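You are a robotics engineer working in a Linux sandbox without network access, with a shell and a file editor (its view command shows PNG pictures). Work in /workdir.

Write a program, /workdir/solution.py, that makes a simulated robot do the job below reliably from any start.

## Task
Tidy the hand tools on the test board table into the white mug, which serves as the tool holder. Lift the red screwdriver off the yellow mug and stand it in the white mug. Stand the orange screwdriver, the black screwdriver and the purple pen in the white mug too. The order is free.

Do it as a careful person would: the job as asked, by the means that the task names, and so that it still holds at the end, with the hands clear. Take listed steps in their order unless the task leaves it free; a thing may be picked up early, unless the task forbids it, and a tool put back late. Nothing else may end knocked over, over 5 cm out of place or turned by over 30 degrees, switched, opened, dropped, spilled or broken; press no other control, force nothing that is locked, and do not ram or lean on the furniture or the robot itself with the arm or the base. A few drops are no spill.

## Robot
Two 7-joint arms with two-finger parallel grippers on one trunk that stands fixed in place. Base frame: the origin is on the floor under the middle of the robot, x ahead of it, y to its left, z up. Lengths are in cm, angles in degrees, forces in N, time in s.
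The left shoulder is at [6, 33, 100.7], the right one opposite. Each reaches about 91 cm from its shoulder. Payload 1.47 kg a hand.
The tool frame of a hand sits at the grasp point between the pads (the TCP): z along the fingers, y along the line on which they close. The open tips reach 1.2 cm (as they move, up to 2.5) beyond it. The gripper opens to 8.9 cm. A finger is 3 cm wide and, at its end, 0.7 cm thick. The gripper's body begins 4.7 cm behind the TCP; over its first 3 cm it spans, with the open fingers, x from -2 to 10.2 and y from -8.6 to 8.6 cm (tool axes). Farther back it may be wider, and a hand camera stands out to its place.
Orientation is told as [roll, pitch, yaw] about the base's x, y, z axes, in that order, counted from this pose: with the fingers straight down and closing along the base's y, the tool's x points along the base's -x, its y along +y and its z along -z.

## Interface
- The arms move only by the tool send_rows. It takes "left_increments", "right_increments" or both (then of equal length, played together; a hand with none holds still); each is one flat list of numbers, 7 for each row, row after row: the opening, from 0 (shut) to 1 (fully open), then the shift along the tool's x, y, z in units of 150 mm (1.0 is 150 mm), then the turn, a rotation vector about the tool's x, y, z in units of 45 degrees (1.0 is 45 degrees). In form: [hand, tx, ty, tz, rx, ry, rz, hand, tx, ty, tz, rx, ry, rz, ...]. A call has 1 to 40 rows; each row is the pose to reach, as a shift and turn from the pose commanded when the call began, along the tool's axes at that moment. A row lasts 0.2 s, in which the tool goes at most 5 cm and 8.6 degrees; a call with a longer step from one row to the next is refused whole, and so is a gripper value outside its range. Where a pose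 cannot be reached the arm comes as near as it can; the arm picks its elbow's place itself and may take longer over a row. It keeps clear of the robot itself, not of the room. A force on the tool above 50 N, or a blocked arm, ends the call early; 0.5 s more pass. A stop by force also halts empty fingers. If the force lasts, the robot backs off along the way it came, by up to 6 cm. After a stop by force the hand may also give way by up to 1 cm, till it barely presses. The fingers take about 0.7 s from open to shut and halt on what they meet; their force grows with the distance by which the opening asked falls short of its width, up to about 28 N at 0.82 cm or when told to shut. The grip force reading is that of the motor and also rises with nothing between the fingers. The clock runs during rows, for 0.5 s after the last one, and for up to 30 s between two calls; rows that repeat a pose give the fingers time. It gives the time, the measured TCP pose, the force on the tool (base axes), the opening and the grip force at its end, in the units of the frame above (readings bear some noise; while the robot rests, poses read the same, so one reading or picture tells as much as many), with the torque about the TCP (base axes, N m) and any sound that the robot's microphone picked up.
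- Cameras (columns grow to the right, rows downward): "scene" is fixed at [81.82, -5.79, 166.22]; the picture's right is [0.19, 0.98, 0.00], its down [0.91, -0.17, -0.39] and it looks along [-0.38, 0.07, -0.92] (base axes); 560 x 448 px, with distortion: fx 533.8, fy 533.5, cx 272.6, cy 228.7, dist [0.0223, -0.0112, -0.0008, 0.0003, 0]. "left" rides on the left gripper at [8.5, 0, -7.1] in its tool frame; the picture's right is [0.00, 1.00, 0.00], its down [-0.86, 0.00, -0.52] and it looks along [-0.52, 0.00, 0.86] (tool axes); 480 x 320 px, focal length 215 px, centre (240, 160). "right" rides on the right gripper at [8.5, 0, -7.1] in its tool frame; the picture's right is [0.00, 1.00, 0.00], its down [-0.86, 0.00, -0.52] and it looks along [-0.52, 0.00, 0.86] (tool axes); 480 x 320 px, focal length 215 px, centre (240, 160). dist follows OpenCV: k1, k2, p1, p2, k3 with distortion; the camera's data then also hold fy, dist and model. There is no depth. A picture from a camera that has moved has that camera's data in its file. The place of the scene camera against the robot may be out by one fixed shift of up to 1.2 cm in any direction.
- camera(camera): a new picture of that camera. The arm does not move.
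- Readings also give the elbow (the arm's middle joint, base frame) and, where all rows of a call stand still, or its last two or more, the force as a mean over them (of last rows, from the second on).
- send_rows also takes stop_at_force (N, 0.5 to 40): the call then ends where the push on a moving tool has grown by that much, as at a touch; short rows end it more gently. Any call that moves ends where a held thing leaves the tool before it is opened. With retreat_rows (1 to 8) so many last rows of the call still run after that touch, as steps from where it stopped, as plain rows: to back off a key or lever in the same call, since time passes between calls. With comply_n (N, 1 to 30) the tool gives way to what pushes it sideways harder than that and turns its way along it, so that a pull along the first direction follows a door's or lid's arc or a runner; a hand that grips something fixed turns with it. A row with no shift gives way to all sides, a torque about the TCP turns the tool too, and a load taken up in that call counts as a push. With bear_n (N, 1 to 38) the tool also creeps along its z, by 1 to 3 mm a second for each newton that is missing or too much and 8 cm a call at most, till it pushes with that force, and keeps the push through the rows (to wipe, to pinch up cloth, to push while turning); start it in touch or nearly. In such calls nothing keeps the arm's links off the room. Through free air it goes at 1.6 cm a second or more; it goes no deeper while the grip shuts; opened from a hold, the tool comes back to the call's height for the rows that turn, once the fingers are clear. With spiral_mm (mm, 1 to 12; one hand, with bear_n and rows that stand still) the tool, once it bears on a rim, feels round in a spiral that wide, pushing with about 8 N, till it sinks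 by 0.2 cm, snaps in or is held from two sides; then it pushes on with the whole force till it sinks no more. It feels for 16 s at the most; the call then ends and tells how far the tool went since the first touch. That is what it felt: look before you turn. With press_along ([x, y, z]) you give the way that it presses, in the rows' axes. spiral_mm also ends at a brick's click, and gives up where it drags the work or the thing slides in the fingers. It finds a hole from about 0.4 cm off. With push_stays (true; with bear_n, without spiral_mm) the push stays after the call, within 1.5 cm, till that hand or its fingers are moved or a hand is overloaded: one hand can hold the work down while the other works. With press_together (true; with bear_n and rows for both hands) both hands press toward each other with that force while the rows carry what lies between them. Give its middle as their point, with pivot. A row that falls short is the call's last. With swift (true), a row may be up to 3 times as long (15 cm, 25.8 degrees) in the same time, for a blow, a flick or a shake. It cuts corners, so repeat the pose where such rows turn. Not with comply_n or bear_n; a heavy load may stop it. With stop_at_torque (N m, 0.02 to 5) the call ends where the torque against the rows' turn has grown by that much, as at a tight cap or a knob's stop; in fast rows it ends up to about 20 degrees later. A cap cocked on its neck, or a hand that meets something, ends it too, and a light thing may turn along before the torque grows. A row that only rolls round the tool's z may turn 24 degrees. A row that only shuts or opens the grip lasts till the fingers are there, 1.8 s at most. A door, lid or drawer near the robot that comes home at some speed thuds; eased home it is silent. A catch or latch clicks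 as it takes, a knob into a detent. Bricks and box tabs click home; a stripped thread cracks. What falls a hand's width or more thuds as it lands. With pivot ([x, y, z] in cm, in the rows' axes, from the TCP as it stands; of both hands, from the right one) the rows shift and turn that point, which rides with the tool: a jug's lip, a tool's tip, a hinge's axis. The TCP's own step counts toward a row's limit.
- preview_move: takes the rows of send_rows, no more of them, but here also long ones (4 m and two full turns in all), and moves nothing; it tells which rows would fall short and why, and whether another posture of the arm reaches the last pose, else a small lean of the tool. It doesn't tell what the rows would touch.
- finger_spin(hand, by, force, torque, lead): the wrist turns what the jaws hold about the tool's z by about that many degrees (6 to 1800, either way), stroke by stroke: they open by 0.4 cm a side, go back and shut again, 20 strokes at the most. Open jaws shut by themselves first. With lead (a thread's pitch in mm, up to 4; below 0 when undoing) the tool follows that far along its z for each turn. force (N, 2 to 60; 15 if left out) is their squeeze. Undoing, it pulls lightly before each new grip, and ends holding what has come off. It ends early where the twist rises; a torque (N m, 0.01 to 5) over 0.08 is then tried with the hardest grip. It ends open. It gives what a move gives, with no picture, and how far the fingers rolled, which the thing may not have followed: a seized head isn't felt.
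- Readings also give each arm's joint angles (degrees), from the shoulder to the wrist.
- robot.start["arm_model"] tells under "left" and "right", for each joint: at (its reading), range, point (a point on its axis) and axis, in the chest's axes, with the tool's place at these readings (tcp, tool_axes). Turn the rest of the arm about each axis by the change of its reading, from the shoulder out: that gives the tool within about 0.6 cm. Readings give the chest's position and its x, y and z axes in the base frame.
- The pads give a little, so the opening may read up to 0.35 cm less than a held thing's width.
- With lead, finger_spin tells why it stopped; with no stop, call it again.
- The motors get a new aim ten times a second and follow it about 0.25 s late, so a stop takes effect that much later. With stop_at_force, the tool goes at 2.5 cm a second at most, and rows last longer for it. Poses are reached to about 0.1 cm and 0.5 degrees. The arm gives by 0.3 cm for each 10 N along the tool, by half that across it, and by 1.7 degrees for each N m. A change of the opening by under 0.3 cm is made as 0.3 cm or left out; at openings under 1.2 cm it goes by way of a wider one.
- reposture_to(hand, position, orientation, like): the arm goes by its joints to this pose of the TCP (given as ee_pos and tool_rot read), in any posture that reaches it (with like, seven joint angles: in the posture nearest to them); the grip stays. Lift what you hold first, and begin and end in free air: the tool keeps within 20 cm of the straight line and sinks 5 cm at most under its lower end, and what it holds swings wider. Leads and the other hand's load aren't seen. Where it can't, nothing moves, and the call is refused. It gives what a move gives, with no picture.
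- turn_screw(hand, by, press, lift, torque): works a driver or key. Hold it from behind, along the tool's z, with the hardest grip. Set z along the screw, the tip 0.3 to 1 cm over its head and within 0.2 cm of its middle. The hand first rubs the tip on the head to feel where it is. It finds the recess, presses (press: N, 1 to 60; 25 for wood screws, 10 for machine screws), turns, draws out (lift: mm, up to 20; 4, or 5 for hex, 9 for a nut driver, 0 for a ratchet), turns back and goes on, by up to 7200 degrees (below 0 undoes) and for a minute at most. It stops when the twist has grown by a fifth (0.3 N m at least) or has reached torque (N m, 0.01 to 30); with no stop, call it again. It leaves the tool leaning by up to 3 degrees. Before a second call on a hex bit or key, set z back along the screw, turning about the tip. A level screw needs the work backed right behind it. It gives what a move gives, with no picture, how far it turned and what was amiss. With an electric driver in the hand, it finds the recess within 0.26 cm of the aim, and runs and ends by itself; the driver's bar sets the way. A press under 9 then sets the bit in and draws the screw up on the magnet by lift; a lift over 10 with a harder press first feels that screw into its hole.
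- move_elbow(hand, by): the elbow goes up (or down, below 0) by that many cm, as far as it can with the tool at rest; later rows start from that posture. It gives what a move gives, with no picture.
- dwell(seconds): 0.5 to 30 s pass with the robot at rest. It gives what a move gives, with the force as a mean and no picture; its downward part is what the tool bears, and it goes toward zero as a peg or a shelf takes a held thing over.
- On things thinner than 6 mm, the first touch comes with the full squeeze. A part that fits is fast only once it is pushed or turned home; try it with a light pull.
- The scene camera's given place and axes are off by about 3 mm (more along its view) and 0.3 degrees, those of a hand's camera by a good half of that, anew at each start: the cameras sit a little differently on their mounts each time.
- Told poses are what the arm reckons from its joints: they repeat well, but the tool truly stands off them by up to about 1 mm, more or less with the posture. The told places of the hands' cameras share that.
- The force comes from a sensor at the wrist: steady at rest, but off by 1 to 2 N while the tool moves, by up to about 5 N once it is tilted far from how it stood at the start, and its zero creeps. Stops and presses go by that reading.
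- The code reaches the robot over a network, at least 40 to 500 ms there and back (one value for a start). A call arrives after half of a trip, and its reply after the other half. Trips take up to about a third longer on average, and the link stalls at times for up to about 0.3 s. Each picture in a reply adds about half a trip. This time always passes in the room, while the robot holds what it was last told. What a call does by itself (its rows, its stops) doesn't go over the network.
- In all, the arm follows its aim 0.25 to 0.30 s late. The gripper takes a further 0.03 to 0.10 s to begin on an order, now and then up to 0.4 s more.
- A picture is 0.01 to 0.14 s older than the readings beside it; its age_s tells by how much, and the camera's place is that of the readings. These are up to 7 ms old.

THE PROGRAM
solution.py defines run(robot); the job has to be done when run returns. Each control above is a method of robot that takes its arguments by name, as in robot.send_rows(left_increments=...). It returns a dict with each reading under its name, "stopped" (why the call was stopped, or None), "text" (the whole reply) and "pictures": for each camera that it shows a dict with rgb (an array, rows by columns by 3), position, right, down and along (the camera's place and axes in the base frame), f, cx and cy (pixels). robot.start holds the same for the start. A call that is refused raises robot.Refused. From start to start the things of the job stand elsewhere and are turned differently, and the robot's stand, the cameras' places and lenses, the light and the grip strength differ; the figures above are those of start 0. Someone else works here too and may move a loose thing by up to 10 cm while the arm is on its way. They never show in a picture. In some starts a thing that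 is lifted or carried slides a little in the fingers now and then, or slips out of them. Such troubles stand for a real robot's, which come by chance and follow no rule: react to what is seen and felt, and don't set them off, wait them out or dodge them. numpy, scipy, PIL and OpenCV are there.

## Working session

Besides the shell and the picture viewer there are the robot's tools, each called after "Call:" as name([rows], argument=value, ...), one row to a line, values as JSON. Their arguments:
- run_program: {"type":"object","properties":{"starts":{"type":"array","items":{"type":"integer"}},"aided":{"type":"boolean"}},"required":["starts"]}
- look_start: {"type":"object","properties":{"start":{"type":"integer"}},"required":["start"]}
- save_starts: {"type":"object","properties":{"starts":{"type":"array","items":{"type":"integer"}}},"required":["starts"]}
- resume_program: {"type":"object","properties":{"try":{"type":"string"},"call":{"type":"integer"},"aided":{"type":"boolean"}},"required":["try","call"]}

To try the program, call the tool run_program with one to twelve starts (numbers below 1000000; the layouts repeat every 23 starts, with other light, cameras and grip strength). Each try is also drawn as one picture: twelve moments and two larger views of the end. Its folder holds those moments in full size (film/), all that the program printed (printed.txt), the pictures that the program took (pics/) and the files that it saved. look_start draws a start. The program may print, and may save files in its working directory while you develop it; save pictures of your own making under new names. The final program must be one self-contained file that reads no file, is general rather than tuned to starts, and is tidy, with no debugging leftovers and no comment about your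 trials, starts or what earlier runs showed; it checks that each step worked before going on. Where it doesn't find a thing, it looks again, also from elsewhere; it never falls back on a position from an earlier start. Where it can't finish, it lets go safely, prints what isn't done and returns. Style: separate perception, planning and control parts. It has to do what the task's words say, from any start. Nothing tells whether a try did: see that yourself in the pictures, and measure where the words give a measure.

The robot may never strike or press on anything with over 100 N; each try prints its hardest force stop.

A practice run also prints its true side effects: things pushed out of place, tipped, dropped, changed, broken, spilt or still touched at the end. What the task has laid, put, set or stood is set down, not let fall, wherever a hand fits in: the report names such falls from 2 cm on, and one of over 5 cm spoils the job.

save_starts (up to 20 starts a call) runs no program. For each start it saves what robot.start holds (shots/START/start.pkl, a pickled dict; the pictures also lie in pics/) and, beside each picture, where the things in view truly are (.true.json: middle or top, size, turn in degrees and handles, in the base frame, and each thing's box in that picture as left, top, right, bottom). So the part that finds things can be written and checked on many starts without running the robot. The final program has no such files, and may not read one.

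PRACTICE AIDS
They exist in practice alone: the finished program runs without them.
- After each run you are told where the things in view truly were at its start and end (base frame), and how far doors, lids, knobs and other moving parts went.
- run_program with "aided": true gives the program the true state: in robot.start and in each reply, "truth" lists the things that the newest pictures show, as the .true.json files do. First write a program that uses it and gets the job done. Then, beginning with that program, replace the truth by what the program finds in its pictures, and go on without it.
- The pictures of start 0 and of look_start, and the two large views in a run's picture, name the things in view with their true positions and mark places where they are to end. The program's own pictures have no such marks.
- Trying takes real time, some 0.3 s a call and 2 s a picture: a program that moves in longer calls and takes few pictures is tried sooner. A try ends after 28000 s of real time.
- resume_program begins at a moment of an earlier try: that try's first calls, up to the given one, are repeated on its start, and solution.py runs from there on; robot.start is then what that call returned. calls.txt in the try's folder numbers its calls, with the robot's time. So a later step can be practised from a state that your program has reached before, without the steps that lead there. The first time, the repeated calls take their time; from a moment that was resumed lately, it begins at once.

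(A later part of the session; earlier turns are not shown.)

Call:
run_program(starts=[100,102,104,108,109,111,113,117])

```text
start 100: the program ran to its end; ended at 281 s after 135 calls; force stops 0; side effects: none; picture: runs/010_start100/film.png
truly, at the start (base frame, cm): terminal screwdriver middle [59.8, -4.4, 82.7], turned 45.0 degrees; mug middle [74.7, 8.1, 78.5], turned -170.0 degrees; terminal screwdriver middle [63.4, -12.6, 73.9], turned 46.0 degrees; terminal screwdriver middle [70.7, -17.0, 73.9], turned 45.0 degrees; pen middle [75.4, -20.1, 73.4], turned 45.0 degrees; door entry panel middle [55.7, 12.8, 86.6], turned -43.0 degrees; mug middle [58.4, -3.2, 77.6], turned 135.0 degrees
truly, at the end (base frame, cm): terminal screwdriver middle [75.4, 7.9, 80.1], turned 97.0 degrees; mug middle [74.8, 8.1, 78.5], turned -170.0 degrees; terminal screwdriver middle [76.2, 10.2, 80.6], turned -49.0 degrees; terminal screwdriver middle [77.1, 8.5, 80.0], turned -122.0 degrees; pen middle [76.8, 7.3, 80.2], turned -81.0 degrees; door entry panel middle [55.7, 12.8, 86.6], turned -43.0 degrees
truly, parts that move: system test board six key slides from 0 (shut) to 2 (open) mm: -0 at the start, -0 to -0 on the way, -0 at the end; system test board three key slides from 0 (shut) to 2 (open) mm: -0 at the start, -0 to -0 on the way, -0 at the end; system test board nine key slides from 0 (shut) to 2 (open) mm: -0 at the start, -0 to -0 on the way, -0 at the end; system test board hash key slides from 0 (shut) to 2 (open) mm: -0 at the start, -0 to -0 on the way, -0 at the end; system test board five key slides from 0 (shut) to 2 (open) mm: -0 at the start, -0 to -0 on the way, -0 at the end; system test board two key slides from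 0 (shut) to 2 (open) mm: -0 at the start, -0 to -0 on the way, -0 at the end; system test board eight key slides from 0 (shut) to 2 (open) mm: -0 at the start, -0 to -0 on the way, -0 at the end; system test board one key slides from 0 (shut) to 2 (open) mm: -0 at the start, -0 to -0 on the way, -0 at the end
left over [] calls 135 real 469 flags 0

start 102: the program ran to its end; ended at 253 s after 136 calls; force stops 0; side effects: none; picture: runs/010_start102/film.png
truly, at the start (base frame, cm): terminal screwdriver middle [51.7, 3.7, 82.7], turned 45.0 degrees; mug middle [73.0, 3.2, 78.5], turned -165.0 degrees; terminal screwdriver middle [59.0, -3.9, 73.9], turned 45.0 degrees; terminal screwdriver middle [62.6, -8.9, 73.9], turned 45.0 degrees; pen middle [67.2, -12.0, 73.4], turned 45.0 degrees; door entry panel middle [47.6, 20.9, 86.6], turned -43.0 degrees; mug middle [50.2, 4.9, 77.6], turned 135.0 degrees
truly, at the end (base frame, cm): terminal screwdriver middle [74.1, 3.1, 80.0], turned 106.0 degrees; mug middle [73.0, 3.2, 78.5], turned -165.0 degrees; terminal screwdriver middle [75.3, 4.2, 80.0], turned -78.0 degrees; terminal screwdriver middle [76.8, 3.8, 80.3], turned -95.0 degrees; pen middle [72.7, 6.3, 80.7], turned -88.0 degrees; door entry panel middle [47.6, 20.9, 86.6], turned -43.0 degrees; antistatic bag middle [57.9, 39.0, 73.8]
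truly, parts that move: system test board three key slides from 0 (shut) to 2 (open) mm: -0 at the start, -0 to -0 on the way, -0 at the end; system test board six key slides from 0 (shut) to 2 (open) mm: -0 at the start, -0 to -0 on the way, -0 at the end; system test board nine key slides from 0 (shut) to 2 (open) mm: -0 at the start, -0 to -0 on the way, -0 at the end; system test board two key slides from 0 (shut) to 2 (open) mm: -0 at the start, -0 to -0 on the way, -0 at the end; system test board five key slides from 0 (shut) to 2 (open) mm: -0 at the start, -0 to -0 on the way, -0 at the end; system test board hash key slides from 0 (shut) to 2 (open) mm: -0 at the start, -0 to -0 on the way, -0 at the end; system test board eight key slides from 0 (shut) to 2 (open) mm: -0 at the start, -0 to -0 on the way, -0 at the end; system test board zero key slides from 0 (shut) to 2 (open) mm: -0 at the start, -0 to -0 on the way, -0 at the end
left over [] calls 136 real 421 flags 0

start 104: the program ran to its end; ended at 280 s after 134 calls; force stops 0; side effects: none; picture: runs/010_start104/film.png
truly, at the start (base frame, cm): terminal screwdriver middle [39.1, -33.8, 82.7], turned 0.0 degrees; mug middle [53.9, -49.3, 78.5], turned 150.0 degrees; terminal screwdriver middle [58.0, -37.6, 73.9], turned -174.0 degrees; terminal screwdriver middle [38.0, -50.4, 73.9], turned 0.0 degrees; pen middle [35.1, -56.3, 73.4], turned 22.0 degrees; door entry panel middle [48.5, -18.8, 86.6], turned -88.0 degrees; mug middle [39.0, -31.9, 77.6], turned 90.0 degrees; circuit board middle [53.2, -62.4, 73.6], turned 83.0 degrees; relay middle [66.2, -52.6, 74.7], turned 10.0 degrees
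truly, at the end (base frame, cm): terminal screwdriver middle [56.5, -48.4, 80.8], turned -122.0 degrees; mug middle [53.9, -49.3, 78.5], turned 150.0 degrees; terminal screwdriver middle [54.5, -49.7, 80.0], turned -93.0 degrees; terminal screwdriver middle [56.1, -50.5, 80.1], turned -167.0 degrees; mug middle [39.0, -31.9, 77.6], turned 90.0 degrees; door entry panel middle [48.5, -18.8, 86.6], turned -88.0 degrees
truly, parts that move: system test board three key slides from 0 (shut) to 2 (open) mm: -0 at the start, -0 to -0 on the way, -0 at the end; system test board six key slides from 0 (shut) to 2 (open) mm: -0 at the start, -0 to -0 on the way, -0 at the end; system test board nine key slides from 0 (shut) to 2 (open) mm: -0 at the start, -0 to -0 on the way, -0 at the end; system test board two key slides from 0 (shut) to 2 (open) mm: -0 at the start, -0 to -0 on the way, -0 at the end; system test board five key slides from 0 (shut) to 2 (open) mm: -0 at the start, -0 to -0 on the way, -0 at the end; system test board hash key slides from 0 (shut) to 2 (open) mm: -0 at the start, -0 to -0 on the way, -0 at the end; system test board eight key slides from 0 (shut) to 2 (open) mm: -0 at the start, -0 to -0 on the way, -0 at the end; test board flat six call button slides from 0 (shut) to 2 (open) mm: -0 at the start, -0 to -0 on the way, -0 at the end
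left over [] calls 134 real 466 flags 0

start 108: the program ran to its end; ended at 413 s after 190 calls; force stops 0; side effects: none; picture: runs/010_start108/film.png
truly, at the start (base frame, cm): terminal screwdriver middle [34.1, -25.5, 82.7], turned 0.0 degrees; mug middle [50.8, -30.9, 78.5], turned 24.0 degrees; terminal screwdriver middle [32.9, -50.8, 73.9], turned -2.0 degrees; terminal screwdriver middle [31.5, -34.7, 73.9], turned 4.0 degrees; pen middle [37.3, -44.1, 73.4], turned -20.0 degrees; door entry panel middle [43.5, -10.6, 86.6], turned -88.0 degrees; circuit board middle [48.2, -54.2, 73.6], turned 82.0 degrees; mug middle [34.0, -23.6, 77.6], turned 90.0 degrees; relay middle [61.2, -44.3, 74.7], turned 10.0 degrees; system test board three key middle [75.8, -33.4, 92.2], slid to -0.0 (shut 0.0, open 0.2); antistatic bag middle [63.5, -13.4, 73.8]; system test board six key middle [75.3, -33.4, 88.8], slid to -0.0 (shut 0.0, open 0.2); system test board nine key middle [74.8, -33.4, 85.5], slid to -0.0 (shut 0.0, open 0.2)
truly, at the end (base frame, cm): terminal screwdriver middle [49.1, -31.3, 80.0], turned -80.0 degrees; mug middle [50.8, -31.0, 78.5], turned 24.0 degrees; terminal screwdriver middle [49.4, -33.2, 80.1], turned 175.0 degrees; terminal screwdriver middle [51.5, -30.4, 81.1], turned -171.0 degrees; pen middle [46.6, -32.0, 80.4], turned -20.0 degrees; mug middle [34.0, -23.6, 77.6], turned 90.0 degrees; door entry panel middle [43.5, -10.6, 86.6], turned -88.0 degrees; circuit board middle [48.2, -54.2, 73.6], turned 82.0 degrees
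truly, parts that move: system test board three key slides from 0 (shut) to 2 (open) mm: -0 at the start, -0 to -0 on the way, -0 at the end; system test board six key slides from 0 (shut) to 2 (open) mm: -0 at the start, -0 to -0 on the way, -0 at the end; system test board nine key slides from 0 (shut) to 2 (open) mm: -0 at the start, -0 to -0 on the way, -0 at the end; system test board one key slides from 0 (shut) to 2 (open) mm: -0 at the start, -0 to -0 on the way, -0 at the end; system test board hash key slides from 0 (shut) to 2 (open) mm: -0 at the start, -0 to -0 on the way, -0 at the end; system test board zero key slides from 0 (shut) to 2 (open) mm: -0 at the start, -0 to -0 on the way, -0 at the end; system test board star key slides from 0 (shut) to 2 (open) mm: -0 at the start, -0 to -0 on the way, -0 at the end; system test board eight key slides from 0 (shut) to 2 (open) mm: -0 at the start, -0 to -0 on the way, -0 at the end
left over [] calls 189 real 1607 flags 1

start 109: the program ran to its end; ended at 268 s after 142 calls; force stops 0; side effects: none; picture: runs/010_start109/film.png
truly, at the start (base frame, cm): terminal screwdriver middle [49.1, 7.5, 82.7], turned 0.0 degrees; mug middle [70.2, 4.3, 78.5], turned 53.0 degrees; terminal screwdriver middle [53.4, -3.2, 73.9], turned 17.0 degrees; terminal screwdriver middle [48.0, -9.1, 73.9], turned 0.0 degrees; pen middle [46.0, -13.0, 73.4], turned -1.0 degrees; door entry panel middle [58.5, 22.6, 86.6], turned -88.0 degrees; circuit board middle [63.2, -21.6, 73.6], turned 83.0 degrees; mug middle [49.0, 9.4, 77.6], turned 90.0 degrees
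truly, at the end (base frame, cm): terminal screwdriver middle [67.5, 2.9, 80.2], turned -78.0 degrees; mug middle [70.2, 4.3, 78.5], turned 53.0 degrees; terminal screwdriver middle [69.8, 2.1, 80.0], turned -160.0 degrees; terminal screwdriver middle [68.3, 1.3, 80.6], turned 65.0 degrees; pen middle [70.5, 5.1, 80.4], turned -139.0 degrees; door entry panel middle [58.5, 22.6, 86.6], turned -88.0 degrees; antistatic bag middle [46.6, -54.9, 73.6]
truly, parts that move: system test board three key slides from 0 (shut) to 2 (open) mm: -0 at the start, -0 to -0 on the way, -0 at the end; system test board six key slides from 0 (shut) to 2 (open) mm: -0 at the start, -0 to -0 on the way, -0 at the end; system test board nine key slides from 0 (shut) to 2 (open) mm: -0 at the start, -0 to -0 on the way, -0 at the end; system test board two key slides from 0 (shut) to 2 (open) mm: -0 at the start, -0 to -0 on the way, -0 at the end; system test board five key slides from 0 (shut) to 2 (open) mm: -0 at the start, -0 to -0 on the way, -0 at the end; system test board hash key slides from 0 (shut) to 2 (open) mm: -0 at the start, -0 to -0 on the way, -0 at the end; system test board eight key slides from 0 (shut) to 2 (open) mm: -0 at the start, -0 to -0 on the way, -0 at the end; system test board one key slides from 0 (shut) to 2 (open) mm: -0 at the start, -0 to -0 on the way, -0 at the end
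left over [] calls 142 real 452 flags 0

start 111: the program ran to its end; ended at 263 s after 134 calls; force stops 0; side effects: none; picture: runs/010_start111/film.png
truly, at the start (base frame, cm): terminal screwdriver middle [44.3, -23.9, 82.7], turned 0.0 degrees; mug middle [61.3, -35.8, 78.5], turned -109.0 degrees; terminal screwdriver middle [45.8, -35.5, 73.9], turned -8.0 degrees; terminal screwdriver middle [34.3, -25.9, 73.9], turned 89.0 degrees; pen middle [44.3, -46.0, 73.4], turned 0.0 degrees; door entry panel middle [53.7, -8.8, 86.6], turned -88.0 degrees; mug middle [44.2, -22.0, 77.6], turned 90.0 degrees; circuit board middle [58.4, -52.6, 73.6], turned 81.0 degrees; antistatic bag middle [68.5, -3.4, 73.8]
truly, at the end (base frame, cm): terminal screwdriver middle [63.9, -32.7, 80.9], turned -138.0 degrees; mug middle [61.3, -35.8, 78.5], turned -109.0 degrees; terminal screwdriver middle [62.1, -33.2, 80.0], turned -43.0 degrees; terminal screwdriver middle [60.5, -35.5, 80.8], turned 30.0 degrees; pen middle [62.7, -34.9, 79.5], turned -152.0 degrees; mug middle [44.2, -22.0, 77.6], turned 90.0 degrees; door entry panel middle [53.7, -8.8, 86.6], turned -88.0 degrees
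truly, parts that move: system test board three key slides from 0 (shut) to 2 (open) mm: -0 at the start, -0 to -0 on the way, -0 at the end; system test board six key slides from 0 (shut) to 2 (open) mm: -0 at the start, -0 to -0 on the way, -0 at the end; system test board nine key slides from 0 (shut) to 2 (open) mm: -0 at the start, -0 to -0 on the way, -0 at the end; system test board two key slides from 0 (shut) to 2 (open) mm: -0 at the start, -0 to -0 on the way, -0 at the end; system test board five key slides from 0 (shut) to 2 (open) mm: -0 at the start, -0 to -0 on the way, -0 at the end; system test board hash key slides from 0 (shut) to 2 (open) mm: -0 at the start, -0 to -0 on the way, -0 at the end; system test board eight key slides from 0 (shut) to 2 (open) mm: -0 at the start, -0 to -0 on the way, -0 at the end; system test board zero key slides from 0 (shut) to 2 (open) mm: -0 at the start, -0 to -0 on the way, -0 at the end
left over [] calls 134 real 462 flags 0

start 113: the program ran to its end; ended at 407 s after 201 calls; force stops 0; side effects: none; picture: runs/010_start113/film.png
truly, at the start (base frame, cm): terminal screwdriver middle [34.1, -23.9, 82.7], turned 0.0 degrees; mug middle [48.9, -39.3, 78.5], turned 150.0 degrees; terminal screwdriver middle [34.0, -34.5, 73.9], turned 0.0 degrees; terminal screwdriver middle [33.0, -40.5, 73.9], turned 0.0 degrees; pen middle [34.1, -46.0, 73.4], turned 0.0 degrees; door entry panel middle [43.4, -8.8, 86.6], turned -88.0 degrees; circuit board middle [48.2, -52.6, 73.6], turned 82.0 degrees; mug middle [34.0, -22.0, 77.6], turned 90.0 degrees; relay middle [61.2, -42.7, 74.7], turned 10.0 degrees; system test board one key middle [75.8, -15.0, 92.2], slid to -0.0 (shut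 0.0, open 0.2); system test board four key middle [75.3, -15.0, 88.8], slid to -0.0 (shut 0.0, open 0.2); system test board two key middle [75.8, -19.2, 92.2], slid to -0.0 (shut 0.0, open 0.2); antistatic bag middle [63.5, -3.4, 73.8]; system test board five key middle [75.3, -19.2, 88.8], slid to -0.0 (shut 0.0, open 0.2); system test board seven key middle [74.8, -15.0, 85.5], slid to -0.0 (shut 0.0, open 0.2); system test board three key middle [75.8, -23.4, 92.2], slid to -0.0 (shut 0.0, open 0.2)
truly, at the end (base frame, cm): terminal screwdriver middle [50.6, -39.9, 80.0], turned -101.0 degrees; mug middle [48.9, -39.4, 78.5], turned 150.0 degrees; terminal screwdriver middle [49.0, -40.7, 80.2], turned 89.0 degrees; terminal screwdriver middle [52.4, -40.2, 80.3], turned -100.0 degrees; pen middle [52.6, -41.6, 79.9], turned -133.0 degrees; mug middle [34.0, -22.0, 77.6], turned 90.0 degrees; door entry panel middle [43.4, -8.8, 86.6], turned -88.0 degrees; circuit board middle [48.9, -51.4, 73.6], turned 75.0 degrees
truly, parts that move: system test board one key slides from 0 (shut) to 2 (open) mm: -0 at the start, -0 to -0 on the way, -0 at the end; system test board four key slides from 0 (shut) to 2 (open) mm: -0 at the start, -0 to -0 on the way, -0 at the end; system test board two key slides from 0 (shut) to 2 (open) mm: -0 at the start, -0 to -0 on the way, -0 at the end; system test board five key slides from 0 (shut) to 2 (open) mm: -0 at the start, -0 to -0 on the way, -0 at the end; system test board seven key slides from 0 (shut) to 2 (open) mm: -0 at the start, -0 to -0 on the way, -0 at the end; system test board three key slides from 0 (shut) to 2 (open) mm: -0 at the start, -0 to -0 on the way, -0 at the end; system test board six key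 slides from 0 (shut) to 2 (open) mm: -0 at the start, -0 to -0 on the way, -0 at the end; system test board nine key slides from 0 (shut) to 2 (open) mm: -0 at the start, -0 to -0 on the way, -0 at the end
left over [] calls 201 real 708 flags 3

start 117: the program ran to its end; ended at 418 s after 183 calls; force stops 0; side effects: none; picture: runs/010_start117/film.png
truly, at the start (base frame, cm): terminal screwdriver middle [39.1, -25.1, 82.7], turned 0.0 degrees; mug middle [55.3, -28.7, 78.5], turned 97.0 degrees; terminal screwdriver middle [39.0, -35.7, 73.9], turned 0.0 degrees; terminal screwdriver middle [41.1, -41.3, 73.9], turned -164.0 degrees; pen middle [42.0, -52.1, 73.4], turned -52.0 degrees; door entry panel middle [48.5, -10.0, 86.6], turned -88.0 degrees; mug middle [39.0, -23.2, 77.6], turned 90.0 degrees; circuit board middle [53.2, -53.8, 73.6], turned 82.0 degrees
truly, at the end (base frame, cm): terminal screwdriver middle [55.2, -29.2, 80.1], turned -5.0 degrees; mug middle [55.3, -28.6, 78.5], turned 98.0 degrees; terminal screwdriver middle [55.0, -30.9, 80.1], turned 18.0 degrees; terminal screwdriver middle [57.4, -30.4, 80.3], turned -103.0 degrees; pen middle [56.2, -30.4, 79.6], turned -91.0 degrees; mug middle [39.0, -23.2, 77.6], turned 90.0 degrees; door entry panel middle [48.5, -10.0, 86.6], turned -88.0 degrees; circuit board middle [53.2, -53.8, 73.6], turned 82.0 degrees
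truly, parts that move: system test board three key slides from 0 (shut) to 2 (open) mm: -0 at the start, -0 to -0 on the way, -0 at the end; system test board six key slides from 0 (shut) to 2 (open) mm: -0 at the start, -0 to -0 on the way, -0 at the end; system test board two key slides from 0 (shut) to 2 (open) mm: -0 at the start, -0 to -0 on the way, -0 at the end; system test board five key slides from 0 (shut) to 2 (open) mm: -0 at the start, -0 to -0 on the way, -0 at the end; system test board nine key slides from 0 (shut) to 2 (open) mm: -0 at the start, -0 to -0 on the way, -0 at the end; system test board one key slides from 0 (shut) to 2 (open) mm: -0 at the start, -0 to -0 on the way, -0 at the end; system test board four key slides from 0 (shut) to 2 (open) mm: -0 at the start, -0 to -0 on the way, -0 at the end; system test board eight key slides from 0 (shut) to 2 (open) mm: -0 at the start, -0 to -0 on the way, -0 at the end
left over [] calls 183 real 723 flags 0
```

```bash
cd /workdir; ls; ls dev src; wc -l src/*.py; cat dev/tr.sh; cat dev/build.py
```

```text
dev
pics
runs
shots
solution.py
src
start0
v
dev:
base.py
build.py
col.py
common.py
data.py
kin0.py
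logsheet.py
ov.py
rect.py
rp.py
spy.py
t_false.py
t_held.py
t_logs.py
t_maps.py
t_mask.py
t_plan.py
t_see.py
t_show.py
t_stat.py
top.py
tr.sh
tw.py
x_aided.py

src:
a_head.py
b_see.py
c_plan.py
d_hands.py
e_job.py
  343 src/a_head.py
  434 src/b_see.py
  452 src/c_plan.py
   72 src/d_hands.py
  290 src/e_job.py
 1591 total
#!/bin/bash
# compact trace
for d in "$@"; do echo "== $d"; python - $d <<'P'
import sys,re,glob
for f in sorted(glob.glob(f'/workdir/runs/*{sys.argv[1]}/trace.txt')):
    out=[]
    for l in open(f):
        l=l.rstrip()
        if '| lower' in l or '| survey () -> True' in l: continue
        m=re.match(r'(\d+) t\d+ (\S*) \| (\w+) (.*?) -> (.*)',l)
        if not m: out.append('\n'+l[:170]+'\n'); continue
        n,ctx,f,a,r=m.groups()
        if f=='errand':
            g=re.findall(r'<(\w+) (\w+) (b\S+) c(\S+) tip\[(.*?)\]',r)
            out.append(f"\n[{n}] "+(f"{g[0][0]} {g[0][1][0]} {g[0][2]} c{g[0][3]}+{g[1][3]}"+(' RELAY' if float(g[1][4].split()[2])!=73.6 else '') if g else 'NOPLAN'))
        elif f=='look':
            ch=' '.join(x for x,d in re.findall(r'(\w+>([\d.]+))',r) if float(d)>2.0)
            out.append(ctx.split('.')[-1][:2]+('S' if 'scene' in a else '')+r.split()[0]+r.split()[1]+(' '+ch.upper() if ch else ''))
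        elif f=='touch_down': out.append('T'+('' if 'True' in r else 'free')+re.findall(r'[-\d.]+',r)[-1])
        elif f=='pick': out.append(r.replace('True ','').replace('False','PICKFAIL'))
        elif f in('insert','lay_down'): out.append(f+('' if 'True' in r else ' FAIL'))
        else: out.append(f.upper()+':'+r.strip())
    print(' '.join(out).replace('\n ','\n').strip())
P
done
import sys
parts=sys.argv[1:] or ['a_head','b_see','c_plan','d_control']
import os
txt=''.join(open(f'/workdir/src/{p}.py' if os.path.exists(f'/workdir/src/{p}.py') else f'/workdir/dev/{p}.py').read() for p in parts)
open('/workdir/solution.py','w').write(txt)
```

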